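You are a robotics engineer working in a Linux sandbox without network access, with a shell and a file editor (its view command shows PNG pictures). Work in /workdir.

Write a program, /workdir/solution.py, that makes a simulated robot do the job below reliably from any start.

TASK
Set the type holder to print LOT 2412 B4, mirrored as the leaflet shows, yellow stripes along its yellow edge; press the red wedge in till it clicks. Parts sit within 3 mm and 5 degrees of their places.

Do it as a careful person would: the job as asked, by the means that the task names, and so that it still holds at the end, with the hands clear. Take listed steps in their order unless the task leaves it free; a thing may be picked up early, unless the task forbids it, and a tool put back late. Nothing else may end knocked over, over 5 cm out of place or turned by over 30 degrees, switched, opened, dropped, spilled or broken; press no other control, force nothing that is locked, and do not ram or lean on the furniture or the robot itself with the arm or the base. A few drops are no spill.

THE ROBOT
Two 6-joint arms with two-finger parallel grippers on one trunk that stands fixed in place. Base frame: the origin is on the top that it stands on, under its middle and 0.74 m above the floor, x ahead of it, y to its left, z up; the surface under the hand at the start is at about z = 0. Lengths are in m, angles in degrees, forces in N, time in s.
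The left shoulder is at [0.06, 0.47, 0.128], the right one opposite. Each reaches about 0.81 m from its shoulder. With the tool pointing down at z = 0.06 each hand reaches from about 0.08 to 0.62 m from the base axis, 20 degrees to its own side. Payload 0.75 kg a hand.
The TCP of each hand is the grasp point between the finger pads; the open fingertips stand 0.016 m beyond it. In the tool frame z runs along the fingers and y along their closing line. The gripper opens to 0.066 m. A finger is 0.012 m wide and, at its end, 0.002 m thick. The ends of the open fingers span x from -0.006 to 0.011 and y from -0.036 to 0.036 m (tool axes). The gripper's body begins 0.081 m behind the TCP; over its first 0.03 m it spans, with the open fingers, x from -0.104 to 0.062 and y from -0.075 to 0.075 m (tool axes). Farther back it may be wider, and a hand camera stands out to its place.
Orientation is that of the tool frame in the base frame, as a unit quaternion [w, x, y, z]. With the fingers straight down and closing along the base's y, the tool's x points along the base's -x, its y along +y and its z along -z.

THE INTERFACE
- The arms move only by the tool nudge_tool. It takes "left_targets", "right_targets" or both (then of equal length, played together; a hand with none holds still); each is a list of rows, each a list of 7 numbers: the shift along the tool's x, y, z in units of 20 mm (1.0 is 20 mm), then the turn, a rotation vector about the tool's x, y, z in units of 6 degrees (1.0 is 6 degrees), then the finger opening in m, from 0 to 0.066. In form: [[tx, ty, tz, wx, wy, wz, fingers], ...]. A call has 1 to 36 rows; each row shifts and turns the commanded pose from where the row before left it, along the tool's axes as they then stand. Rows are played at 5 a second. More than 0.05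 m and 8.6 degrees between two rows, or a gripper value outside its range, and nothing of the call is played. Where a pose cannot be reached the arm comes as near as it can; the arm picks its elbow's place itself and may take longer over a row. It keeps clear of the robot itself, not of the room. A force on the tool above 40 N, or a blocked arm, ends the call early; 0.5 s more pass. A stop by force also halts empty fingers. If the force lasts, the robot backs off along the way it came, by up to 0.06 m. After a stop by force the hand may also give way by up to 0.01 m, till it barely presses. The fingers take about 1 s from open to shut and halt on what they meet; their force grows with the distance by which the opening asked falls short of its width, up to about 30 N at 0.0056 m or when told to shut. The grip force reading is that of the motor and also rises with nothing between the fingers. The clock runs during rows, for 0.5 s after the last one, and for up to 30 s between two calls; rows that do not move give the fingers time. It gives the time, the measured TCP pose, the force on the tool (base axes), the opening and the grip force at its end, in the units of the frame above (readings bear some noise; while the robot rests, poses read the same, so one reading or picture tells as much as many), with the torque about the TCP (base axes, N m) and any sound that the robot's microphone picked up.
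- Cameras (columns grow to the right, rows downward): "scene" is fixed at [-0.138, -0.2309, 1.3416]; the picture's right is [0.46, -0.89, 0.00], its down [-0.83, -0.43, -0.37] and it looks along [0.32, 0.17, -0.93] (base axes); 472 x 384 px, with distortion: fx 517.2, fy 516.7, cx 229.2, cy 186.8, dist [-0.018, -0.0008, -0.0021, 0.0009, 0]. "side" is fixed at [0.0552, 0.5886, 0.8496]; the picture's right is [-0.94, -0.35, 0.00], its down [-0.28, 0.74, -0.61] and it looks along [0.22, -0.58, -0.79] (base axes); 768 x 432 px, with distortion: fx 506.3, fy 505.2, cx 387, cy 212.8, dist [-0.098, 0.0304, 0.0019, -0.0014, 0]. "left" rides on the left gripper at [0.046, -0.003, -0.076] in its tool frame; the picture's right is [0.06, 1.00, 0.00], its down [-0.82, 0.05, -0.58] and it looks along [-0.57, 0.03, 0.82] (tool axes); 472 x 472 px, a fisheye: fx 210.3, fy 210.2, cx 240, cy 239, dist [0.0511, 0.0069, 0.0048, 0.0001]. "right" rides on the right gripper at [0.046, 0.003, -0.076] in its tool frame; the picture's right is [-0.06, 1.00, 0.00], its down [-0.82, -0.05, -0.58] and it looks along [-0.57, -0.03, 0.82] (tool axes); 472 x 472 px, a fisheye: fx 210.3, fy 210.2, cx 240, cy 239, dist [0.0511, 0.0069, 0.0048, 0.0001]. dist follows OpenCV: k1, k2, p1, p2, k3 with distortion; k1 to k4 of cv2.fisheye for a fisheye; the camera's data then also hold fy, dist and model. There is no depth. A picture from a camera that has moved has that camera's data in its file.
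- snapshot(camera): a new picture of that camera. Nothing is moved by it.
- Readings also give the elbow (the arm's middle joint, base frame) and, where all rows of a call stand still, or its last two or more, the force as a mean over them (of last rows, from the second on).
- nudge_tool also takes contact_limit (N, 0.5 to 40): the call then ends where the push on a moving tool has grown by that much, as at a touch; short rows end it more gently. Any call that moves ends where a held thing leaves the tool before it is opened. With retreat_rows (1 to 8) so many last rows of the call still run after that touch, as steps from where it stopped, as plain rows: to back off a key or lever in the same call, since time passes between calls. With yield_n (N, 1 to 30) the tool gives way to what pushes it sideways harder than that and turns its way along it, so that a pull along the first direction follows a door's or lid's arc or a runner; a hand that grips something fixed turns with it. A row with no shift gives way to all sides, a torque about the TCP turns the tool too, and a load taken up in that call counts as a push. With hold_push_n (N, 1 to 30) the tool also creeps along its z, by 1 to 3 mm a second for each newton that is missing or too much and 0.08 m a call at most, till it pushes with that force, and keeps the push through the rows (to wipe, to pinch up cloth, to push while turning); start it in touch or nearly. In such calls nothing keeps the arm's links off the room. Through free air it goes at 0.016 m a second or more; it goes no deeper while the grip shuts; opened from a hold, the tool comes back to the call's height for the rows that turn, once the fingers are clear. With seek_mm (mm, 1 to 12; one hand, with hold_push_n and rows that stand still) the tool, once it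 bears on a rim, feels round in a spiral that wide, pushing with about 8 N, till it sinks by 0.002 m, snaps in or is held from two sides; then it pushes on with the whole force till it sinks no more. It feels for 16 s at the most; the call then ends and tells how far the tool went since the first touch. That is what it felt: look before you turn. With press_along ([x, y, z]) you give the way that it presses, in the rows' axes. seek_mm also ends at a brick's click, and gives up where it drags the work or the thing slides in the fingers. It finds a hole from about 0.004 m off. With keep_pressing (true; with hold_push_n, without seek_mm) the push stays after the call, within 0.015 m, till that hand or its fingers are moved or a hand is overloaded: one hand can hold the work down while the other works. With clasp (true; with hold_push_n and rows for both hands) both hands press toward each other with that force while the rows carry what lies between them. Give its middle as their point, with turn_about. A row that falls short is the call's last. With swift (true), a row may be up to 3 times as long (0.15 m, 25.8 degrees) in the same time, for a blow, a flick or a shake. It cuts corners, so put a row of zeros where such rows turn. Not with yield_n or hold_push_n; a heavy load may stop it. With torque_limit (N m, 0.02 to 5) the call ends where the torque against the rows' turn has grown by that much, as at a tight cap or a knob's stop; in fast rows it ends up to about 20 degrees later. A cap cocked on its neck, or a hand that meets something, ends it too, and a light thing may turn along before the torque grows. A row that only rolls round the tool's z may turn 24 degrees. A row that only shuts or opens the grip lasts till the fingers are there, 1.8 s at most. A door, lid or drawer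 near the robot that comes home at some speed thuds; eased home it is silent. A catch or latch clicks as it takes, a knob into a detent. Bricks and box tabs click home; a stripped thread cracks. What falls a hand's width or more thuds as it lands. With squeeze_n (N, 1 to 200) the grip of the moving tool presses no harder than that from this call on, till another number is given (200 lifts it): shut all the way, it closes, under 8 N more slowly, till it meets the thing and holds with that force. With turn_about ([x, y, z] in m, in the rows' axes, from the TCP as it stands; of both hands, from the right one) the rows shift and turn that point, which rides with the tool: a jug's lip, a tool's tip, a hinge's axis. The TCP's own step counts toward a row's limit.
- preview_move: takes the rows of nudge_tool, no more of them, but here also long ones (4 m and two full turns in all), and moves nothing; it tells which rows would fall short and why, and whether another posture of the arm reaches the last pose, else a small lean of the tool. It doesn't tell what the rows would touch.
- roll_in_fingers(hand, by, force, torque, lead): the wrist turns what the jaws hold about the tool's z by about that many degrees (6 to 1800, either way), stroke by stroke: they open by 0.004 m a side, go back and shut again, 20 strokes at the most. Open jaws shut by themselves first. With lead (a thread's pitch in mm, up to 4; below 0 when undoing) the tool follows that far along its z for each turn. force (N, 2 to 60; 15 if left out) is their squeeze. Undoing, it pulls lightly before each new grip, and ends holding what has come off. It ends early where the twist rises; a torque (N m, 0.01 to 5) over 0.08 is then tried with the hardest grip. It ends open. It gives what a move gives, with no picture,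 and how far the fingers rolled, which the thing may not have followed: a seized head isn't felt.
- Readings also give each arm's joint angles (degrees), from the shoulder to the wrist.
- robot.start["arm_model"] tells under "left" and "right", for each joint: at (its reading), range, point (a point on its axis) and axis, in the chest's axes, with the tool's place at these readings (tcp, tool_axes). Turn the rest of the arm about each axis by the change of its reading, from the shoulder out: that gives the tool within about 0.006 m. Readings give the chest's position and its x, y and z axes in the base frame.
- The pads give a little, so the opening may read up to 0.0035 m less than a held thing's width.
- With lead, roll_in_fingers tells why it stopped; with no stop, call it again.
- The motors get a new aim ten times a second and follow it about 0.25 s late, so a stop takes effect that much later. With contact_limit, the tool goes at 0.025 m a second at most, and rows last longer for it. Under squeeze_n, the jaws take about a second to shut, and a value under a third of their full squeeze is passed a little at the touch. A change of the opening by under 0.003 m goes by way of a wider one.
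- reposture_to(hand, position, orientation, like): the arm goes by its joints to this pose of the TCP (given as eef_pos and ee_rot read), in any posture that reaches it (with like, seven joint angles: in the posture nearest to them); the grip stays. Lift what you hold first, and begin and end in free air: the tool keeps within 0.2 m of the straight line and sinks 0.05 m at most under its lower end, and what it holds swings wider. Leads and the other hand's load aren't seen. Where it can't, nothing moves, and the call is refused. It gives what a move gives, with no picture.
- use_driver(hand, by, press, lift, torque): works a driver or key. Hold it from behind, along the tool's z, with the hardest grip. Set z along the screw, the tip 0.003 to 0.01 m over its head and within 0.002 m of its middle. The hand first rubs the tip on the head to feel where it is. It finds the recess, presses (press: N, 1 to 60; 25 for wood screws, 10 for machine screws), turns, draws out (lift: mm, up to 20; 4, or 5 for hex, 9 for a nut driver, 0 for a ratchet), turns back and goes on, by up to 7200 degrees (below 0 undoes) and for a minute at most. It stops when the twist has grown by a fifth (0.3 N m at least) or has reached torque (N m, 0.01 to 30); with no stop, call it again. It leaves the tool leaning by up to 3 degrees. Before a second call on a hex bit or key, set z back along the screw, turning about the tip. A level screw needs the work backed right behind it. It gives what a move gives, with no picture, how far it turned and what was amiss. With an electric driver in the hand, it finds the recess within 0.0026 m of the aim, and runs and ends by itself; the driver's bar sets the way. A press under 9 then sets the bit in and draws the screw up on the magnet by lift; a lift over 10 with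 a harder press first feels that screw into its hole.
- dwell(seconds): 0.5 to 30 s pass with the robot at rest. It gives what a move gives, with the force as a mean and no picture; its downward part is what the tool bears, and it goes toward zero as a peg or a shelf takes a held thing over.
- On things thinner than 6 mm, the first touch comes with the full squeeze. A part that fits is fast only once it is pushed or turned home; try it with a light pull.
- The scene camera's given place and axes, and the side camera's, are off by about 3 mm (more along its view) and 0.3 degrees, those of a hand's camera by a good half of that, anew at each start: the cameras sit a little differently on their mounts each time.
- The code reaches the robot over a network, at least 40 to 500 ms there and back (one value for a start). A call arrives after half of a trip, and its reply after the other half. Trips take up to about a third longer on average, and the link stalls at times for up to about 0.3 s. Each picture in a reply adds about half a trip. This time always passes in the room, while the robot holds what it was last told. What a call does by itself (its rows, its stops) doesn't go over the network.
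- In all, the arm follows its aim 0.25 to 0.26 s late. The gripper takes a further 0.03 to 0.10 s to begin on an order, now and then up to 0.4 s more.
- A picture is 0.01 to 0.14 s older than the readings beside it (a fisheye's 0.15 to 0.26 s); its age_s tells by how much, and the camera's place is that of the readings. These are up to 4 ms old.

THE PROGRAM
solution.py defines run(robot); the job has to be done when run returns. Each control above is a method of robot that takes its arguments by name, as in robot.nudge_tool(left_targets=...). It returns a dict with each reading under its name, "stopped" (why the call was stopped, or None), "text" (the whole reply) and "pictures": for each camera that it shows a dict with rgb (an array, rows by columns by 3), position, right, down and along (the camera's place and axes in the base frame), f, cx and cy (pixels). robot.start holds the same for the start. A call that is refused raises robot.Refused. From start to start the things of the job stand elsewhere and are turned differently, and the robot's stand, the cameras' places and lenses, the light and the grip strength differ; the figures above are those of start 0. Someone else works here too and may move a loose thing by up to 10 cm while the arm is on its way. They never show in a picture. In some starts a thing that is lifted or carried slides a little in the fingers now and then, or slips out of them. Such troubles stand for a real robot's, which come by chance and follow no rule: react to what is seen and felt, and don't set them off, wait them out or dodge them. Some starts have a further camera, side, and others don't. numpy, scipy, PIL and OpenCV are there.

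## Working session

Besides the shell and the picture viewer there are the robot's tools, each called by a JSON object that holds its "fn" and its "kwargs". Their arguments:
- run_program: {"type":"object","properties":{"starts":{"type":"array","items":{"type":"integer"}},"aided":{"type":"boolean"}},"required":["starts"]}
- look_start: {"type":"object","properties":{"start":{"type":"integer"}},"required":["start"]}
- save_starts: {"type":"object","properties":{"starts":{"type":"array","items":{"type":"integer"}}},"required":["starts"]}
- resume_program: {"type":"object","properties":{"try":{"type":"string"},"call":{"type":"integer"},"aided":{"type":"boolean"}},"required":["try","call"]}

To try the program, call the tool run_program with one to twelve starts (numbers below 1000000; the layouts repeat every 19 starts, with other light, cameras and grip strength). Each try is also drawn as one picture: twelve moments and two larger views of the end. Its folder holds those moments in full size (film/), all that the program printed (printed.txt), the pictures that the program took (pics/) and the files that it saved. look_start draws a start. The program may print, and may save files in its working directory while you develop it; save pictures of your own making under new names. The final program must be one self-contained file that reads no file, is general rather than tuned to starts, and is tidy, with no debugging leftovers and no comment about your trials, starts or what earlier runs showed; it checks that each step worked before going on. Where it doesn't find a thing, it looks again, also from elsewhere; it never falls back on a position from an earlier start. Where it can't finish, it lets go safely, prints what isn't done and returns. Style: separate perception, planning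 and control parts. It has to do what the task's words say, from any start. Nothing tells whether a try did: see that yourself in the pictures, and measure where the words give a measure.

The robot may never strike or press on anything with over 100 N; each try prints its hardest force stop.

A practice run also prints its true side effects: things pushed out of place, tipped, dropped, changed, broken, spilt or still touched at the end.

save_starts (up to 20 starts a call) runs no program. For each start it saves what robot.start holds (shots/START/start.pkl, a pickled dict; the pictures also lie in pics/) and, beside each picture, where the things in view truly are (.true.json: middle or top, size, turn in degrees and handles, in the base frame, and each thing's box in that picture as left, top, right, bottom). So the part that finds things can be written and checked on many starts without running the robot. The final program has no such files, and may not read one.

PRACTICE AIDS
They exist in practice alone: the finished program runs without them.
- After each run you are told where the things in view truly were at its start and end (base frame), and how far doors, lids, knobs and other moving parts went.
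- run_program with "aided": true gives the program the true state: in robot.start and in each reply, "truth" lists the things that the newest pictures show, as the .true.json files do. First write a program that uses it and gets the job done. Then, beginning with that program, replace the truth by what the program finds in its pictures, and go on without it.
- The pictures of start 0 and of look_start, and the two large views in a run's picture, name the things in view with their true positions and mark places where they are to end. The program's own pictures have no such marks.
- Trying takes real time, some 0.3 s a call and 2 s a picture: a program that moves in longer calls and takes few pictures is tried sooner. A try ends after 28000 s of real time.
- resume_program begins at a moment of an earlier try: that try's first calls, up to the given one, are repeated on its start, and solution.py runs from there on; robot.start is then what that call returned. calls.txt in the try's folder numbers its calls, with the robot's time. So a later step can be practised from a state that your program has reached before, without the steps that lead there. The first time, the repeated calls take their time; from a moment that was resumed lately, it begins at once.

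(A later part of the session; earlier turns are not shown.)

```bash
cd /workdir; cat src/a_geom.py src/b_arm.py src/c_looks.py
```

```text
import itertools
import math
from dataclasses import dataclass, field

import cv2
import numpy as np
from scipy.spatial.transform import Rotation

MM = 1e-3
DEG = np.pi / 180
X, Y, Z = np.eye(3)
IDENTITY = np.eye(4)


# ---------------------------------------------------------------- geometry

def turn(vector):
    """Rotation matrix of a rotation vector."""
    return cv2.Rodrigues(np.asarray(vector, float))[0]


def turn_vector(matrix):
    """Rotation vector of a rotation matrix."""
    (a, b, c), (d, e, f), (g, h, i) = matrix.tolist()
    sine, cosine = math.hypot(h - f, c - g, d - b) / 2, (a + e + i - 1) / 2
    if cosine < -0.9:
        return Rotation.from_matrix(matrix).as_rotvec()
    return np.array([h - f, c - g, d - b]) * (math.atan2(sine, cosine) / max(2 * sine, 1e-12))


def frame(rotation=None, position=(0, 0, 0)):
    pose = IDENTITY.copy()
    if rotation is not None:
        pose[:3, :3] = rotation
    pose[:3, 3] = position
    return pose


def flat_frame(x, y, z, yaw):
    return frame(turn(Z * yaw), (x, y, z))


def inverse(pose):
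    return frame(pose[:3, :3].T, -pose[:3, :3].T @ pose[:3, 3])


def apply(pose, points):
    return np.asarray(points) @ pose[:3, :3].T + pose[:3, 3]


def stepped(pose, step):
    """The pose shifted (first three numbers) and turned (last three) in its own axes."""
    return pose @ frame(turn(step[3:]), step[:3])


def difference(a, b):
    """The step that leads from pose a to pose b."""
    d = inverse(a) @ b
    return np.concatenate([d[:3, 3], turn_vector(d[:3, :3])])


def moved(pose, shift):
    """The pose shifted in the outer axes."""
    return frame(pose[:3, :3], pose[:3, 3] + shift)


def skew(v):
    return np.array([[0, -v[2], v[1]], [v[2], 0, -v[0]], [-v[1], v[0], 0]])


def step_map(pose):
    """Matrix that turns a step of a frame into the step of `pose`, which rides on it."""
    matrix = np.zeros((6, 6))
    matrix[:3, :3] = matrix[3:, 3:] = pose[:3, :3].T
    matrix[:3, 3:] = -pose[:3, :3].T @ skew(pose[:3, 3])
    return matrix


def wrap(angle):
    return (angle + np.pi) % (2 * np.pi) - np.pi


def heading(vector):
    return np.arctan2(vector[1], vector[0])


def unit(vector):
    return vector / np.maximum(np.linalg.norm(vector, axis=-1, keepdims=True), 1e-12)


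def apart(a, b):
    """Level distance between two poses."""
    return math.hypot(a[0, 3] - b[0, 3], a[1, 3] - b[1, 3])


def spread(shift, angle):
    """Covariance of a step, from its deviations in mm and degrees."""
    return np.diag(np.r_[np.ones(3) * shift * MM, np.ones(3) * angle * DEG] ** 2)


@dataclass
class Box:
    pose: np.ndarray
    half: np.ndarray

    def holds(self, points, margin=0.0):
        return (np.abs(apply(inverse(self.pose), points)) <= self.half + margin).all(-1)

    def hides(self, eye, points, margin=0.0):
        """Whether the lines from the eye to the points pass through the box."""
        back = inverse(self.pose)
        start = apply(back, eye)
        way = apply(back, points) - start
        way[np.abs(way) < 1e-9] = 1e-9
        reach = np.sign(way) * (self.half + margin)
        enter, leave = ((-reach - start) / way).max(-1), ((reach - start) / way).min(-1)
        return (enter < leave) & (enter < 1) & (leave > 0)

    def corners(self):
        return apply(self.pose, np.array(list(itertools.product((-1, 1), repeat=3))) * self.half)

    def placed(self, pose):
        return Box(pose @ self.pose, self.half)


def span(low, high):
    """The box between two corners, given in mm."""
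    low, high = np.array(low) * MM, np.array(high) * MM
    return Box(frame(None, (low + high) / 2), np.abs(high - low) / 2)


def gaps(first, second):
    """Widest gap along any separating axis, between each box of one list and each of another."""
    a, b = np.array([box.pose for box in first])[:, None], np.array([box.pose for box in second])[None]
    own, other = np.broadcast_arrays(a[..., :3, :3].swapaxes(-1, -2), b[..., :3, :3].swapaxes(-1, -2))
    crossed = np.cross(own[..., :, None, :], other[..., None, :, :]).reshape(len(first), len(second), 9, 3)
    axes = np.concatenate([own, other, unit(crossed)], 2)
    extent = np.abs(axes @ own.swapaxes(-1, -2)) @ np.array([box.half for box in first])[:, None, :, None] \
        + np.abs(axes @ other.swapaxes(-1, -2)) @ np.array([box.half for box in second])[None, :, :, None]
    gap = np.abs(axes @ (a - b)[..., :3, 3:]) - extent
    return np.where(extent > 1e-6, gap, -np.inf).max((2, 3))


# ---------------------------------------------------------------- arm model

class Kinematics:
    """An arm's nominal chain, and the errors by which the real arm departs from it.

    The errors are six joint offsets, a step of the arm's foot and a step of the hand camera on its mount.
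    """

    ERROR_SPREAD = np.r_[[2.5 * DEG] * 6, [6 * MM] * 3, [1 * DEG] * 3, [2 * MM] * 3, [0.25 * DEG] * 3]
    UPPER_ARM, FOREARM, HAND, ELBOW_CRANK = 0.306, 0.3, 0.2, 11.3 * DEG

    def __init__(self, start, hand):
        model, chest, used = start["arm_model"][hand], np.array(start["chest position"]), [0, 1, 3, 4, 5, 6]
        self.home = np.radians(model["at"])[used]
        self.limits = np.radians(model["range"])[used]
        self.points = np.array(model["point"])[used] + chest
        self.axes = unit(np.array(model["axis"])[used])
        self.shoulder = self.points[1]
        self.tool = frame(Rotation.from_matrix(np.array(model["tool_axes"]).T).as_matrix(), model["tcp"] + chest)
        self.mount = inverse(self.tool) @ camera_frame(start["pictures"][hand])
        self.errors = np.zeros(18)

    def chain(self, joints):
        """The nominal tool pose, and a point and an axis for each joint."""
        link, points, axes = np.eye(4), [], []
        for point, axis, angle in zip(self.points, self.axes, joints - self.home):
            points.append(apply(link, point))
            axes.append(link[:3, :3] @ axis)
            rotation = turn(axis * angle)
            link = link @ frame(rotation, point - rotation @ point)
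        return link @ self.tool, np.array(points), np.array(axes)

    def nominal(self, joints):
        return self.chain(joints)[0]

    def jacobian(self, joints):
        """Shift and turn of the tool in base axes for each joint."""
        pose, points, axes = self.chain(joints)
        return np.vstack([np.cross(axes, pose[:3, 3] - points).T, axes.T])

    def nominal_joints(self, pose, joints):
        """The joint angles near the given ones for a nominal tool pose, or None."""
        joints = np.array(joints, float)
        for _ in range(25):
            now, points, axes = self.chain(joints)
            miss = np.r_[pose[:3, 3] - now[:3, 3], self.HAND * turn_vector(pose[:3, :3] @ now[:3, :3].T)]
            if np.linalg.norm(miss) < 1e-5:
                return joints
            slope = np.vstack([np.cross(axes, now[:3, 3] - points).T, self.HAND * axes.T])
            step = np.linalg.solve(slope.T @ slope + 1e-6 * np.eye(6), slope.T @ miss)
            joints += step * min(1, 0.4 / np.abs(step).max())
        return None

    def foot(self):
        rotation = turn(self.errors[9:12])
        return frame(rotation, self.points[0] - rotation @ self.points[0] + self.errors[6:9])

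    def camera_mount(self):
        return stepped(self.mount, self.errors[12:])

    def pose(self, joints):
        """Where the tool truly is at these joint readings."""
        return self.foot() @ self.nominal(joints + self.errors[:6])

    def camera(self, joints):
        """Where the camera truly is, and the step that each error gives it."""
        tool, points, axes = self.chain(joints + self.errors[:6])
        camera = tool @ self.camera_mount()
        pivots, axes = np.vstack([points, [self.points[0]] * 3]), np.vstack([axes, np.eye(3)])
        turns = np.hstack([np.cross(axes, camera[:3, 3] - pivots) @ camera[:3, :3], axes @ camera[:3, :3]])
        shifts = np.hstack([camera[:3, :3], np.zeros((3, 3))])
        return self.foot() @ camera, np.vstack([turns[:6], shifts, turns[6:], np.eye(6)]).T

    def joints_for(self, pose):
        """The joint readings at which the tool truly has this pose, elbow up, or None."""
        pose = inverse(self.foot()) @ pose
        wrist = apply(pose, -self.HAND * Z) - self.shoulder
        span = np.linalg.norm(wrist)
        if not 0.16 < span < 0.597:
            return None
        a, b, sign = self.UPPER_ARM, self.FOREARM, self.axes[0, 2]
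        lean = np.arctan2(np.hypot(*wrist[:2]), wrist[2]) - np.arccos((a * a + span * span - b * b) / (2 * a * span))
        bend = np.pi - np.arccos((a * a + b * b - span * span) / (2 * a * b))
        roll = wrap(heading(wrist) - heading(pose[:3, 1]) + np.pi / 2)
        seed = [sign * heading(wrist), lean - self.ELBOW_CRANK, bend + self.ELBOW_CRANK, 0, np.pi - lean - bend, sign * roll]
        joints = self.nominal_joints(pose, seed)
        if joints is None:
            return None
        joints = wrap(joints - self.errors[:6])
        inside = (joints > self.limits[:, 0] + 4 * DEG) & (joints < self.limits[:, 1] - 4 * DEG)
        return joints if inside.all() and joints[4] > 12 * DEG else None


def camera_frame(picture):
    axes = np.array([picture["right"], picture["down"], picture["along"]]).T
    return frame(Rotation.from_matrix(axes).as_matrix(), picture["position"])


# ---------------------------------------------------------------- perception: what the things look like

DARK, YELLOW, RED, LIGHT, ANY, UNSEEN = range(6)
TINTS = np.array([[-0.3, -0.5, -0.2], [0.5, 0.5, -1.0], [1.0, -1.0, 0.0]], np.float32)

GLYPHS = "LOTB1243578"
LETTERING = ("""
.+#+.......... .....+##++.... .++++++++++++. +####+++++.... .....+##+..... ....++##++.... ..............
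+###+......... ...########... +############+ ###########+.. ...+#####..... ...########... .......####+..
+###+......... ..##########.. +############+ ############+. ..#######..... ..##########.. ......#####+..
+###+......... .+####++####+. .++++####+++.. ####....+###+. .+#######..... .+####++####+. .....+#####+..
+###+......... .###+....+###. .....+###..... ####.....####. .###+####..... .####....####. .....######+..
+###+......... +###......###+ .....####..... ####.....###+. .+...####..... .++++....####. ....#######+..
####+......... +###......+### .....+###..... ####....+###+. .....####..... ........+###+. ...+###.###+..
####+......... ###+......+### .....+###..... ###########+.. .....####..... ........####+. ...###..###+..
####+......... ###+.......### .....+###..... ###########+.. .....####..... .......####+.. ..+##+..###+..
####+......... ###+.......### .....+###..... ############+. .....####..... ......#####... .+###...###+..
####+......... ###+......+### .....+###..... ####.....+###. .....####..... ....+#####.... .###....###+..
####+......... +##+......+##+ .....+###..... ####......###+ .....####..... ...+####+..... +###...+###+..
####+......... +###......###+ .....+###..... ####......#### .....####..... ..+####+...... +############+
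#####......... .###+....+###. .....+###..... ####......###+ .....####..... ..####+....... +############+
+#####+++++#+. .+####++####+. .....+###..... ####+++++####+ ....+####..... .+####+++++++. .++++++#####+.
+############# ..#########+.. .....+###..... ############+. .###########+. .############. ........###...
+############# ...+######+... .....+###..... ###########+.. .############. .############. ........###...
.++++++++++++. .....+#++..... ......+++..... ++++++++++.... .+##########+. .+########+++. ........+#+...
""", """
.....++++..... ..+++++++++... .+##########+. ....++##++....
...########... .+##########.. .############. ..+########+..
..##########.. .+#########+.. .############. ..##########..
.+####++####+. .+###+........ ....+++++###+. .+###+..+###+.
.+###...+###+. .####......... ........+###.. .+###....###+.
.........###+. .####......... ........###+.. .+###....###+.
........####.. .########+.... .......####... ..###+..+###..
......+####+.. .##########... ......+###+... ..+########+..
.....######... .###########.. ......####.... ...########...
.....######+.. .+###+.+####+. .....+###+.... ..##########..
......++####.. .........####. .....####..... .+###...+####.
.........####. .........####. ....+###+..... .###+....+###.
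..++.....####. .........####. ....+###...... .###+....+###.
.####....####. .###+...+####. ....####...... .####....####.
.#####++####+. .#####++####+. ....####...... .#####++#####.
..##########.. .+#########+.. ...+####...... ..##########..
...########+.. ..+#######+... ...+###+...... ...########...
....++##++.... ....+++++..... ....+++....... .....++++.....
""")
FACES = np.concatenate([
    np.array([[[".+#".index(c) / 2 for c in word[::-1]] for word in line.split()] for line in block.strip().split("\n")])
    for block in LETTERING], axis=1).transpose(0, 2, 1)
FACE_CELL = 1.5 * MM
FACE_YAWS = np.arange(36) * 10 * DEG


def turned_faces():
    """For each yaw, on a square of cells: each glyph's lightness, then the stripe's yellowness; and the face's cells."""
    stripe = np.pad(np.ones((4, 14, 1)), ((22, 0), (0, 0), (0, 0)))
    layers = np.dstack([np.pad(FACES, ((2, 6), (0, 0), (0, 0))) + 0.8 * stripe, stripe])
    layers = np.dstack([cv2.GaussianBlur(layers, (0, 0), 1.3), np.ones((26, 14))]).astype(np.float32)
    x, y = np.meshgrid(*[np.arange(-10, 11) * FACE_CELL / MM] * 2)
    patterns, covers = [], []
    for cos, sin in zip(np.cos(FACE_YAWS), np.sin(FACE_YAWS)):
        cells = cv2.remap(layers, np.float32(6.5 + cos * x + sin * y), np.float32(12.7 + sin * x - cos * y), cv2.INTER_NEAREST)
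        cells = cells.reshape(x.size, -1).T
        cells, cover = cells[:-1], cells[-1]
        cells = (cells - cells.sum(1, keepdims=True) / cover.sum()) * cover
        patterns.append(unit(cells))
        covers.append(cover)
    return np.array(patterns), np.array(covers)


FACE_PATTERNS, FACE_COVERS = turned_faces()


class Form:
    """A box in one way of resting, with sample points on its edges. Its frame lies in the middle of its foot."""

    def __init__(self, kind, rest, size, outline, crease=UNSEEN, pitch=5 * MM):
        self.kind, self.rest, self.size, self.pitch = kind, rest, np.array(size) * MM, pitch
        self.middle, self.directed, self.rows = Z * self.size[2] / 2, False, []
        halves = np.diag(self.size / 2)
        self.add_face(2 * self.middle, halves[0], halves[1], Z, outline, crease)
        for axis, sign in itertools.product((0, 1), (-1, 1)):
            self.add_face(self.middle + sign * halves[axis], halves[1 - axis], halves[2], sign * unit(halves[axis]), outline, UNSEEN)

    def add_face(self, middle, first, second, normal, outline, crease, marking=False):
        for out, along in (first, second), (-first, second), (second, first), (-second, first):
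            length = 2 * np.linalg.norm(along)
            count = max(2, round(length / self.pitch))
            for share in ((np.arange(count) + 0.5) / count * 2 - 1) * max(0.3, 1 - 2 * MM / length):
                beyond = normal if marking else unit(out)
                self.rows.append((middle + out + share * along, unit(along), unit(out), normal, beyond, outline, crease, marking))
        self.points, self.along, self.out, self.normal, self.beyond, self.outline, self.crease, self.marking = map(np.array, zip(*self.rows))

    def marked(self, y, size, tint):
        """Adds a rectangle on the top. A marking off the middle tells the form's two ends apart."""
        self.add_face(2 * self.middle + Y * y * MM, X * size[0] / 2 * MM, Y * size[1] / 2 * MM, Z, tint, tint, True)
        self.directed |= y != 0
        return self

    def edges_from(self, eye):
        """The samples that show from this point, and the tint by which each stands out."""
        sight = unit(eye - self.points)
        own, other = (sight * self.normal).sum(1), (sight * self.beyond).sum(1)
        tint = np.where(other < 0.04, self.outline, self.crease)
        index = np.nonzero((own > 0.04) & (tint != UNSEEN))[0]
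        return index, tint[index]

    def box(self, pose):
        return Box(pose @ frame(None, self.middle), self.size / 2)


def resting_forms(kind, size, outline, crease=UNSEEN):
    """A piece standing, on its side and on its end. In the last two its top faces along the form's x."""
    across, along, up = size
    return [Form(kind, rest, shape, outline, crease)
            for rest, shape in (("upright", size), ("side", (up, along, across)), ("end", (up, across, along)))]


TYPE_SIZE = (15.6, 27.6, 20.4)
FORMS = {
    "type": resting_forms("type", TYPE_SIZE, DARK) + [Form("type", "down", TYPE_SIZE, DARK)],
    "space": resting_forms("space", (9.4, 27.2, 17.8), ANY, ANY),
    "wedge": resting_forms("wedge", (15.4, 27.4, 24.4), RED),
}
STRIPE_Y = -11.1
FORMS["type"][0].marked(STRIPE_Y, (14.5, 4.1), YELLOW)
HOLDER = Form("holder", "upright", (205.4, 52.4, 21.8), ANY, ANY, 9 * MM).marked(-21.4, (182, 5.1), YELLOW).marked(0, (182.6, 29.6), DARK)

LEAFLET_FACE = frame(turn(X * 60 * DEG))
LEAFLET_PRINT = np.float32([[".-+#".index(c) for c in line] for line in """
.---------+--..--.-------...
.----..-----..---.----.-....
........--...------.......-.
.....-.....-.........--.....
..-..+...----++...------....
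.-++++--.----++-..----+++-..
..+++++#--------..-----+++..
....------...--...-...-----.
-...------.......--.....---.
.....+..........-.........-.
.---+#-....------....-++.--.
.--+++++-..--++++--..++++++-
.----++++..-++++++-..++++++-
.....-----...---------------
-.......+-....+.....-.--....
........----..+.......--....
....--..--##+#++--....--....
....+++++-++#####+-++++++++.
....-++++-..---+++.+#++++++.
----------------------------
""".split()])
```

```bash
cd /workdir; cat src/d_sight.py
```

```text
# ---------------------------------------------------------------- perception: one picture

def contrasts(change):
    """A change of the three tints, as the five ways in which an edge can stand out."""
    return np.concatenate([change, -change[..., :1], np.linalg.norm(change, axis=-1, keepdims=True)], -1)


def brightness(tints):
    return np.maximum(25 - tints[..., DARK], 10)


class View:
    """A picture, and the pose from which it is believed to have been taken."""

    def __init__(self, picture, pose, doubt=(3 * MM, 0.3 * DEG), mount=None, width=None):
        self.tints = cv2.GaussianBlur(picture["rgb"].astype(np.float32), (0, 0), 0.6) @ TINTS.T
        self.focal, self.middle = np.array([picture["f"], picture["fy"]]), np.array([picture["cx"], picture["cy"]])
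        self.lens, self.fisheye = picture["dist"], picture["model"] == "fisheye"
        self.pose, self.doubt, self.screens = pose, doubt, []
        self.fingers = None if mount is None else finger_outline(mount, width)

    @property
    def eye(self):
        return self.pose[:3, 3]

    def pixels(self, points):
        x, y, z = np.moveaxis(apply(inverse(self.pose), points), -1, 0)
        if self.fisheye:
            off = np.maximum(np.hypot(x, y), 1e-9)
            angle = np.arctan2(off, z)
            scale = angle / off * np.polyval(np.r_[self.lens[::-1], 1], angle * angle)
            return np.stack([x * scale, y * scale], -1) * self.focal + self.middle
        k1, k2, p1, p2, k3 = self.lens
        x, y = np.clip(np.stack([x, y]) / np.maximum(z, 1e-3), -1.2, 1.2)
        square = x * x + y * y
        scale = np.polyval([k3, k2, k1, 1], square) + 2 * (p1 * y + p2 * x)
        return np.stack([x * scale + p2 * square, y * scale + p1 * square], -1) * self.focal + self.middle

    def shows(self, points, pixels=None, screens=()):
        """Whether the points lie in the picture with nothing known in front of them."""
        pixels = self.pixels(points) if pixels is None else pixels
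        shown = ((pixels > 4) & (pixels < np.array(self.tints.shape[1::-1]) - 5)).all(-1)
        if self.fingers is not None:
            shown &= np.linalg.norm(pixels - self.middle, axis=-1) < 1.17 * self.focal[0]
            shown &= ~behind_fingers(unit(apply(inverse(self.pose), points)), self.fingers)
        for box in self.screens + list(screens):
            shown &= ~box.hides(self.eye, points, 1.2 * MM)
        return shown

    def sample(self, pixels):
        flat = pixels.reshape(-1, pixels.shape[-2], 2).astype(np.float32)
        tints = cv2.remap(self.tints, flat, None, cv2.INTER_CUBIC, borderMode=cv2.BORDER_REPLICATE)
        return tints.reshape(pixels.shape[:-1] + (3,))

    def flatten(self, middle, count, cell, screens=()):
        """The picture on a level grid round a point: tints, where they are known, and the grid's points."""
        steps = np.arange(-count, count + 1) * cell
        points = middle + np.stack(np.meshgrid(steps, steps, [0.0]), -1)[:, :, 0]
        pixels = self.pixels(points)
        return self.sample(pixels), self.shows(points, pixels, screens), points


def finger_outline(mount, width):
    """Planes through the camera, in its axes, that bound what each finger hides."""
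    corners = np.array([(-1, 0, 15), (-24.8, 6.3, -53), (8.5, 0, 15.5), (12.5, 17, -17), (20, 20, -35), (20, 60, -35), (0, 20, -40)])
    planes = []
    for side in (-1, 1):
        rays = apply(inverse(mount), (corners * MM + Y * width / 2) * (1, side, 1))
        normals = unit(np.cross(rays[[0, 2, 2, 4]], rays[[1, 3, 0, 5]]))
        planes.append(normals * np.sign(normals @ rays[6])[:, None])
    return np.vstack(planes + [-mount[2, :3] - 0.25 * mount[0, :3]])


def behind_fingers(rays, planes):
    within = np.moveaxis(rays @ planes.T > -0.8 * DEG, -1, 0)
    return np.any([inner & (outer & tip | knuckle) for inner, outer, tip, knuckle in (within[:4], within[4:8])], 0) | within[8]


@dataclass(eq=False)
class Sighting:
    """A form fitted to a picture. `seen` and `weight` tell what the picture alone says of its pose to the camera."""
    form: Form
    pose: np.ndarray
    seen: np.ndarray
    weight: np.ndarray
    support: float
    weakest: float
    marked: float
    shown: float
    distance: float
    reading: np.ndarray = None
    merit: float = 0.0

    def turn_round(self):
        """Swaps the two ends of a form that looks the same either way."""
        half = frame(turn(Z * np.pi))
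        self.pose, self.seen = self.pose @ half, self.seen @ half
        self.weight = step_map(half) @ self.weight @ step_map(half).T


def coarse_poses(view, forms, middle, reach, cell, screens=(), yaw_step=10 * DEG):
    """For each form, the score and pose at which its edges best match the picture round a point on its level."""
    level = middle[2] + forms[0].size[2]
    margin = int((max(np.linalg.norm(form.size) for form in forms) * 0.55 + 0.016) / cell)
    leeway = int(reach / cell)
    tints, known, _ = view.flatten(np.r_[middle[:2], level], margin + leeway, cell, screens)
    scale = cv2.GaussianBlur(brightness(tints), (0, 0), 3)[..., None] * 8
    dx, dy = cv2.Sobel(tints, -1, 1, 0) / scale, cv2.Sobel(tints, -1, 0, 1) / scale
    ways = np.arange(16) * np.pi / 8
    inward = np.stack([contrasts(-np.float32(np.cos(way)) * dx - np.float32(np.sin(way)) * dy) for way in ways])
    inward = np.maximum(inward - 0.5 * np.abs(np.roll(inward, 4, 0)), 0)
    maps = np.where(known[..., None], inward / (inward + 0.06), np.float32(0.2)).transpose(0, 3, 1, 2)
    windows = np.lib.stride_tricks.sliding_window_view(np.ascontiguousarray(maps), (2 * leeway + 1,) * 2, (2, 3))
    results = []
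    for form in forms:
        best = -1, None
        for yaw in np.arange(0, np.pi * (1 + form.directed) - 1e-6, yaw_step):
            pose = flat_frame(*middle, yaw)
            index, tint = form.edges_from(apply(inverse(pose), view.eye))
            ends = apply(pose, form.points[index] + 1e-4 * np.stack([0 * form.out[index], form.along[index], form.out[index]]))
            flat = (view.eye + (ends - view.eye) * (level - view.eye[2]) / (ends[..., 2:] - view.eye[2]))[..., :2]
            normal = (flat[1] - flat[0])[:, ::-1] * (1, -1)
            normal *= np.sign((normal * (flat[2] - flat[0])).sum(1))[:, None]
            way = np.round(heading(normal.T) / ways[1]).astype(int) % 16
            column, row = np.clip(np.round((flat[0] - middle[:2]) / cell).astype(int) + margin, 0, 2 * margin).T
            share = np.where(tint == YELLOW, 1.5, 1.0).astype(np.float32)
            score = np.tensordot(share / share.sum(), windows[way, tint, row, column], 1)
            if score.max() > best[0]:
                row, column = np.unravel_index(score.argmax(), score.shape)
                best = score.max(), moved(pose, np.array([column - leeway, row - leeway, 0]) * cell)
        results.append(best)
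    return results


def coarse_faces(view, middle, reach):
    """Scores and poses of the two upright types, turned differently, whose faces best match the picture round a point."""
    leeway = int(reach / FACE_CELL)
    tints = view.flatten(middle + Z * TYPE_SIZE[2] * MM, 10 + leeway, FACE_CELL)[0]
    strokes = cv2.morphologyEx(tints[..., :2] * np.float32([-1, 1]), cv2.MORPH_TOPHAT, cv2.getStructuringElement(cv2.MORPH_ELLIPSE, (9, 9)))
    windows = np.lib.stride_tricks.sliding_window_view(strokes, (21, 21), (0, 1)).reshape(-1, 2, 21 * 21).swapaxes(0, 1).copy()
    count = FACE_COVERS.sum(1)
    scatter = np.sqrt(np.maximum(windows ** 2 @ FACE_COVERS.T - (windows @ FACE_COVERS.T) ** 2 / count, 0) + 16 * count)
    glyph = (windows[0] @ FACE_PATTERNS[:, :-1].reshape(-1, 21 * 21).T).reshape(-1, len(FACE_YAWS), len(GLYPHS)).max(2)
    match = (glyph / scatter[0] + windows[1] @ FACE_PATTERNS[:, -1].T / scatter[1]) / 2
    for _ in range(2):
        row, column, yaw = np.unravel_index(match.argmax(), (2 * leeway + 1, 2 * leeway + 1, len(FACE_YAWS)))
        yield match.max(), flat_frame(*middle + np.array([column - leeway, row - leeway, 0]) * FACE_CELL, FACE_YAWS[yaw])
        match[:, np.abs(wrap(FACE_YAWS - FACE_YAWS[yaw])) < 45 * DEG] = 0


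def fit_edges(view, form, guess, doubt, reaches=(3, 2.5, 2, 1.5, 1.5), screens=()):
    """Fits a form's edges to the picture, from a guess that is off by about `doubt` (a step). May give None.

    Two more unknowns take up how far blur and glare shift the outline and the markings outward.
    """
    prior = np.diag(1 / np.r_[doubt, 0.5, 0.5] ** 2)
    pose, swell = guess, np.zeros(2)
    for reach in reaches:
        index, tint = form.edges_from(apply(inverse(pose), view.eye))
        points = apply(pose, form.points[index])
        pixels = view.pixels(points + 1e-5 * np.vstack([np.zeros(3), pose[:3, :3].T])[:, None])
        shown = view.shows(points, pixels[0], screens)
        if shown.sum() < 8:
            return None
        index, tint, pixels = index[shown], tint[shown], pixels[:, shown]
        slope = (pixels[1:] - pixels[0]).transpose(1, 2, 0) / 1e-5
        normal = unit(np.einsum("nij,nj->ni", slope, form.along[index]))[:, ::-1] * (1, -1)
        slope = np.einsum("ni,nij->nj", normal, slope)
        sign = np.sign((slope * form.out[index]).sum(1))[:, None]
        normal, slope = normal * sign, slope * sign
        group = np.stack([~form.marking[index], tint == YELLOW], 1)
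        miss, strength = edge_offsets(view, pixels[0] + (group @ swell)[:, None] * normal, normal, tint, reach)
        on_ground = apply(pose, form.points[index])[:, 2] < pose[2, 3] + MM
        weight = np.where(on_ground, 0.25, 1) * strength / (1 + (miss / (0.3 * reach)) ** 2) / 0.4 ** 2
        rows = np.hstack([slope, np.cross(form.points[index], slope), group])
        matrix, pull = rows.T @ (rows * weight[:, None]), rows.T @ (weight * miss)
        step = np.linalg.solve(matrix + prior, pull - prior @ np.r_[difference(guess, pose), swell])
        last, pose, swell = pose, stepped(pose, step[:6]), swell + step[6:]
    pull[6:] -= prior[6:, 6:] @ (swell - step[6:])
    drop = matrix[:6, 6:] @ np.linalg.inv(matrix[6:, 6:] + prior[6:, 6:])
    weight = matrix[:6, :6] - drop @ matrix[6:, :6] + np.linalg.inv(spread(100, 30))
    seen = inverse(view.pose) @ stepped(last, np.linalg.solve(weight, pull[:6] - drop @ pull[6:]))
    hits = strength * np.exp(-0.5 * (miss / 0.8) ** 2)
    quarter = np.round(heading(normal.T) / (np.pi / 2)) % 4
    weakest = min(hits[quarter == k].mean() for k in set(quarter) if (quarter == k).sum() > 1)
    marked = hits[tint == YELLOW].sum() / max((tint == YELLOW).sum(), 6)
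    return Sighting(form, pose, seen, weight, hits.mean(), weakest, marked, shown.mean(), np.linalg.norm(pose[:3, 3] - view.eye))


def edge_offsets(view, pixels, normals, tint, reach):
    """How far out from each pixel the nearest clear edge lies, and how clear it is (0 to 1)."""
    steps = np.arange(-reach - 1, reach + 1.01, 0.5)
    tints = view.sample(pixels[:, None] + steps[:, None] * normals[:, None])
    each = np.arange(len(pixels))
    fall = contrasts(tints[:, :-2] - tints[:, 2:])[each, :, tint]
    peak = (fall[:, 1:-1] >= fall[:, :-2]) & (fall[:, 1:-1] > fall[:, 2:])
    best = np.argmax(peak * fall[:, 1:-1] * np.exp(-0.5 * (steps[2:-2] / reach) ** 2), 1)
    before, top, after = (fall[each, best + k] for k in range(3))
    offset = steps[best + 2] + 0.25 * np.clip((before - after) / np.minimum(before - 2 * top + after, -1e-6), -1, 1)
    strength = peak[each, best] * np.maximum(top - 2, 0) / brightness(tints).mean(1)
    return offset, strength / (strength + 0.03)


def read_face(view, face, leeway=(1, 1), screens=()):
    """How well each glyph matches a type's face (frame in its middle), with the best match's shift. None if it is hidden."""
    corners = apply(face, np.array([(0, 0, 0), (1, 0, 0), (0, 1, 0)]) * MM)
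    if unit(view.eye - corners[0]) @ face[:3, 2] < 0.3:
        return None
    shifts = np.array(list(itertools.product(*(np.arange(-most, most + 0.01, 0.5) for most in leeway), [0.0])))
    grid = np.stack(np.meshgrid(np.arange(14) - 6.5, 11.7 - np.arange(20), [0.0]), -1).reshape(-1, 3)
    shown = view.shows(apply(face, grid * MM), None, screens)
    if shown.mean() < 0.8:
        return None
    pixels = view.pixels(corners)
    blur = 1 / np.linalg.norm(pixels[1:] - pixels[0], axis=1)
    faces = cv2.GaussianBlur(np.pad(FACES, ((4, 4), (3, 3), (0, 0))), (0, 0), blur[0], None, blur[1])[3:-3, 3:-3]
    light = -view.sample(view.pixels(apply(face, (grid[shown] + shifts[:, None]) * MM)))[..., DARK]
    faces = faces.reshape(-1, len(GLYPHS))[shown].T
    match = unit(light - light.mean(1, keepdims=True)) @ unit(faces - faces.mean(1, keepdims=True)).T
    return match.max(0), shifts[match.argmax(0)] * MM


def face_tints(view, form, pose, grow=0.6):
    """Brightness, yellowness and redness at points on the faces that show, and on the ground round the form."""
    eye, grid = apply(inverse(pose), view.eye), np.array(list(itertools.product((-1, -0.5, 0, 0.5, 1), repeat=3)))
    outer = grid[(np.abs(grid) == 1).sum(1) == 1]
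    normals = np.trunc(outer)
    points = (normals + (outer - normals) * 2 * grow) * form.size / 2 + form.middle
    points = points[(unit(eye - points) * normals).sum(1) > 0.25]
    ring = grid[(grid[:, 2] == 0) & (np.abs(grid).max(1) == 1)] * (form.size / 2 + 9 * MM)
    ring = ring[~form.box(np.eye(4)).hides(eye, ring, 2 * MM)]
    result = []
    for places in (apply(pose, points), apply(pose, ring)):
        tints = view.sample(view.pixels(places))[view.shows(places)]
        result.append(np.c_[brightness(tints), tints[:, 1:] / brightness(tints)[:, None]])
    return result
```

```bash
cd /workdir; cat src/e_find.py
```

```text
# ---------------------------------------------------------------- perception: finding things

TABLE = span((-60, -640, -1000), (640, 640, 1000))
SIGHT = 0.35


def blobs(view, screens):
    """Places that are darker, yellower or redder than the ground round them, with the kinds that could lie there."""
    cell = 2.5 * MM
    tints, known, points = view.flatten(np.r_[view.eye[:2], 0.012], 130, cell, screens)
    rays = points - view.eye
    distance = np.linalg.norm(rays, axis=-1)
    known &= (distance < SIGHT) & (-rays[..., 2] > 0.52 * distance) & TABLE.holds(points)
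    if known.sum() < 200:
        return []
    light = brightness(tints)
    cues = np.dstack([np.log(light / 25) / 2.5, 0.2 + 0.6 * tints[..., 1:] / light[..., None]])
    cues[~known] = np.median(cues[known], 0)
    ground = cv2.medianBlur(np.clip(cues * 255, 0, 255).astype(np.uint8), 25) / np.float32(255)
    lighter, yellower, redder = np.moveaxis((cues - ground) * np.float32([2.5, 1 / 0.6, 1 / 0.6]) * known[..., None], -1, 0)
    dark = cv2.morphologyEx(np.clip(-lighter, 0, 0.8), cv2.MORPH_CLOSE, np.ones((5, 5)))
    odd = np.dstack([(dark + np.clip(lighter, 0, 0.4)) / 0.15,
                     (np.clip(yellower, 0, 0.5) + 0.3 * np.clip(lighter, 0, 0.3)) / 0.07, np.clip(redder, 0, 0.8) / 0.15])
    odd = cv2.GaussianBlur(odd, (0, 0), 2.2) - cv2.GaussianBlur(odd, (0, 0), 8) * 0.7
    most = odd.max(-1)
    rows, columns = np.nonzero((most == cv2.dilate(most, np.ones((13, 13)))) & (most > 1) & known)
    order = np.argsort(-most[rows, columns])[:30]
    return [(points[row, column], [kind for kind, cue in zip(FORMS, odd[row, column]) if cue > 0.6])
            for row, column in zip(rows[order], columns[order])]


def placing_doubt(view, point, across=6 * MM, height=2.5 * MM):
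    """How far a thing that rests near this point may be off its guessed pose."""
    shift, angle = view.doubt
    height = np.linalg.norm([height, shift, angle * np.linalg.norm((point - view.eye)[:2])])
    return np.array([across, across, height, angle + 0.3 * DEG, angle + 0.3 * DEG, 12 * DEG])


def identify(view, sighting, screens):
    """Checks a fitted form's colours and reads its glyph. Sets its merit, which is zero for a false find."""
    form = sighting.form
    faces, ground = face_tints(view, form, sighting.pose)
    if len(faces) < 4 or len(ground) < 3 or sighting.shown < 0.7:
        return
    ground = np.median(ground, 0)
    light, yellow, red = np.median(faces, 0)
    if form.kind == "wedge":
        genuine = red > 0.6 and red > ground[RED] + 0.35
    elif form.kind == "space":
        golden = np.percentile(faces[:, YELLOW], 75) - ground[YELLOW]
        shiny = golden > 0.12 or golden > 0 and faces[:, 0].max() > 1.1 * ground[0]
        genuine = shiny and red < 0.45 and light > 0.4 * ground[0] and sighting.weakest > 0.35 and sighting.support > 0.57
    else:
        read_type(view, sighting, screens)
        plain = not form.directed and light < 0.6 * ground[0] and yellow < 0.3 and red < 0.2 and sighting.weakest > 0.4
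        genuine = sighting.reading is not None or plain
    if genuine and sighting.support > 0.4:
        sighting.merit = sighting.support + 0.08 * (form.rest == "upright")
        sighting.merit += 0 if sighting.reading is None else sighting.reading.max() - 0.6


def type_faces(form):
    """The frames in which a type's face may lie on this form."""
    if form.rest == "upright":
        return [frame(None, 2 * form.middle)]
    if form.rest == "down":
        return []
    quarters = (0, 2) if form.rest == "side" else (1, 3)
    return [frame(turn(Y * np.pi / 2) @ turn(Z * np.pi / 2 * k), form.middle + X * form.size[0] / 2) for k in quarters]


def read_type(view, sighting, screens):
    """Reads the glyph, if a face with its yellow stripe shows. A lying type is turned round to face along its x."""
    if sighting.form.rest != "upright" and (view.eye - sighting.pose[:3, 3]) @ sighting.pose[:3, 0] < 0:
        sighting.turn_round()
    for face in type_faces(sighting.form):
        face = sighting.pose @ face
        reading = read_face(view, face, screens=screens)
        if reading is not None and reading[0].max() > 0.7 and striped(view, face):
            sighting.reading = reading[0]


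def striped(view, face):
    points = np.array([[(x, y, 0) for x in (-4, 0, 4)] for y in (STRIPE_Y, 3, 9)]) * MM
    tints = view.sample(view.pixels(apply(face, points)))
    yellow = (tints[..., YELLOW] / brightness(tints)).mean(1)
    return yellow[0] > yellow[1:].mean() + 0.08


def examine(view, point, kinds, screens=(), level=1 * MM):
    """The piece of one of these kinds that best explains the picture at a point, or None."""
    foot = view.eye + (point - view.eye) * (view.eye[2] - level - 0.011) / (view.eye[2] - point[2])
    foot[2] = level

    def confirmed(form, guess):
        sighting = fit_edges(view, form, guess, placing_doubt(view, foot), screens=screens)
        if sighting is not None:
            identify(view, sighting, screens)
        return sighting if sighting is not None and sighting.merit > 0 else None

    found = []
    for score, guess in coarse_faces(view, foot, 17 * MM) if "type" in kinds else ():
        found.append(confirmed(FORMS["type"][0], guess) if score > 0.6 else None)
        if found[-1] and found[-1].reading.max() > 0.85:
            return found[-1]
    forms = [form for kind in kinds for form in FORMS[kind]]
    guesses = sorted(zip(coarse_poses(view, forms, foot, 12 * MM, 1.25 * MM, screens), forms),
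                     key=lambda item: -item[0][0] - 0.05 * (item[1].rest == "upright"))
    for (score, guess), form in guesses[:3]:
        for yaw in (0, np.pi)[:(score > 0.3) * (1 + form.directed)]:
            found.append(confirmed(form, guess @ flat_frame(0, 0, 0, yaw)))
    return max(filter(None, found), key=lambda item: item.merit, default=None)


def find_pieces(view, screens=()):
    """All loose pieces that the picture shows."""
    found = [examine(view, point, kinds, screens) for point, kinds in blobs(view, screens)]
    kept = []
    for sighting in sorted(filter(None, found), key=lambda item: -item.merit):
        if all(apart(sighting.pose, other.pose) > 0.016 for other in kept):
            kept.append(sighting)
    return kept


def holder_boxes(pose):
    return [span((-103, -26.5, 0), (103, 26.5, 22)).placed(pose), span((-10, 26, 0), (10, 102, 22)).placed(pose)]


def coarse_holder(view, screens):
    """The pose at which a bluish block with a yellow stripe and a dark handle best matches the picture."""
    cell = 4 * MM
    tints, known, points = view.flatten(np.r_[view.eye[:2], 0.022], 150, cell / 2, screens)
    known &= TABLE.holds(points)
    if known.sum() < 1000:
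        return None
    light = brightness(tints)
    yellow = tints[..., YELLOW] / light
    cues = [np.clip((np.median(yellow[known]) - yellow) / 0.12, -0.5, 1), np.clip(np.log(np.median(light[known]) / light), 0, 0.6),
            np.clip(cv2.morphologyEx(yellow, cv2.MORPH_TOPHAT, np.ones((5, 5))) / 0.2, 0, 1)]
    cues = [cv2.blur(np.float32(cue * known), (2, 2))[::2, ::2] for cue in cues]
    grid = np.dstack(np.meshgrid(*[np.arange(-31, 32) * cell / MM] * 2))
    parts = (100, -19, 26), (116, -40, 40), (8, 45, 100), (26, 45, 100), (88, -25, -17.5), (88, -34, -8)
    best = -np.inf, None
    for yaw in np.arange(72) * 5 * DEG:
        x, y = np.moveaxis(grid @ turn(Z * yaw)[:2, :2], -1, 0)
        masks = [np.float32((np.abs(x) < half) & (y > near) & (y < far)) for half, near, far in parts]
        score = sum(cv2.filter2D(cue, -1, inner / inner.sum() - (outer - inner) / (outer - inner).sum(), borderType=cv2.BORDER_CONSTANT)
                    for cue, inner, outer in zip(cues, masks[::2], masks[1::2]))
        if score.max() > best[0]:
            row, column = np.unravel_index(score.argmax(), score.shape)
            best = score.max(), flat_frame(*points[2 * row, 2 * column, :2], 0, yaw)
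    return best[1] if best[0] > 0.55 else None


def fit_holder(view, guess, off, screens):
    """The holder as fitted from a guess that is `off` (m) at the most, or None."""
    doubt = placing_doubt(view, guess[:3, 3], off, 0.3 * MM)
    doubt[5] = off / 0.1
    first = np.clip((off + view.doubt[0]) * view.focal[0] / np.linalg.norm(view.eye - guess[:3, 3] - 2 * HOLDER.middle), 3, 12)
    sighting = fit_edges(view, HOLDER, guess, doubt, np.round(2 * np.geomspace(first, 1.5, 7)) / 2, screens)
    return sighting if sighting and sighting.support > 0.45 and sighting.marked > 0.45 else None


def find_holder(view, expected, screens):
    """The holder where it is expected, or else wherever the picture shows it; or None."""
    sighting = None if expected is None else fit_holder(view, expected, 2.5 * MM, screens)
    if sighting is None:
        guess = coarse_holder(view, screens)
        sighting = None if guess is None else fit_holder(view, guess, 7 * MM, screens)
        return sighting if sighting and sighting.shown > 0.6 else None
    return sighting


def leaflet_boxes(pose):
    """The leaning board, and the stand behind it."""
    return [span((-210, 0, -4), (210, 303, 0)).placed(pose @ LEAFLET_FACE), span((-200, 90, 0), (200, 195, 150)).placed(pose)]


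def find_leaflet(views, around, back, steps):
    """Score and pose (middle of its foot) of the leaflet, searched for up to `back` before and behind a pose."""
    def ink(light, known):
        mean = cv2.GaussianBlur(light * known, (0, 0), 3) / (cv2.GaussianBlur(known, (0, 0), 3) + 1e-3)
        return np.tanh((mean - light) / (0.25 * mean + 1e-3)) * known

    cell = 7.5 * MM
    pattern = cv2.resize(1 - 0.18 * LEAFLET_PRINT, None, fx=2, fy=2)
    pattern = ink(pattern, np.ones_like(pattern))
    aside = int(2.5 * back / cell)
    grid = np.stack(np.meshgrid(np.arange(-27.5 - aside, 28 + aside), np.arange(39.5, 0, -1), [0.0]), -1)[:, :, 0] * cell
    best = 0, None
    for y, yaw in itertools.product(np.linspace(-back, back, steps[0]), np.linspace(-2, 2, steps[1]) * back):
        pose = around @ flat_frame(0, y, 0, yaw)
        points = apply(pose @ LEAFLET_FACE, grid)
        strip = 0
        for view in views:
            pixels = view.pixels(points)
            strip = strip + ink(brightness(view.sample(pixels)), np.float32(view.shows(points, pixels)))
        score = cv2.matchTemplate(strip, pattern, cv2.TM_CCORR_NORMED)[0]
        if score.max() > best[0]:
            best = score.max(), pose @ frame(None, X * (score.argmax() - aside) * cell)
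    return best


def find_trays(views, screens):
    """Boxes round the large patches that are more orange than the table."""
    cell, middle = 3 * MM, np.array([0.29, 0, 0.008])
    total, count = 0, 1e-6
    for view in views:
        tints, known, points = view.flatten(middle, 190, cell, screens)
        distance = np.linalg.norm(points - view.eye, axis=-1)
        known &= TABLE.holds(points) & (distance < 0.5)
        if known.any():
            orange = tints[..., 1:].sum(-1) / brightness(tints)
            weight = known / distance ** 3
            total, count = total + weight * (orange - np.percentile(orange[known], 35)), count + weight
    orange = np.float32(total / count)
    mask = np.uint8(orange > max(0.05, 0.45 * np.percentile(orange[count > 1], 96)))
    mask = cv2.morphologyEx(cv2.morphologyEx(mask, cv2.MORPH_CLOSE, np.ones((3, 3))), cv2.MORPH_OPEN, np.ones((7, 7)))
    trays = []
    for contour in cv2.findContours(mask, cv2.RETR_EXTERNAL, cv2.CHAIN_APPROX_SIMPLE)[0]:
        centre, size, angle = cv2.minAreaRect(contour)
        if min(size) * cell > 0.08:
            pose = flat_frame(*middle[:2] + (np.array(centre) - 190) * cell, 0.005, angle * DEG)
            trays.append(Box(pose, np.r_[(np.array(size) + 1) * cell / 2, 0.005]))
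    return trays
```

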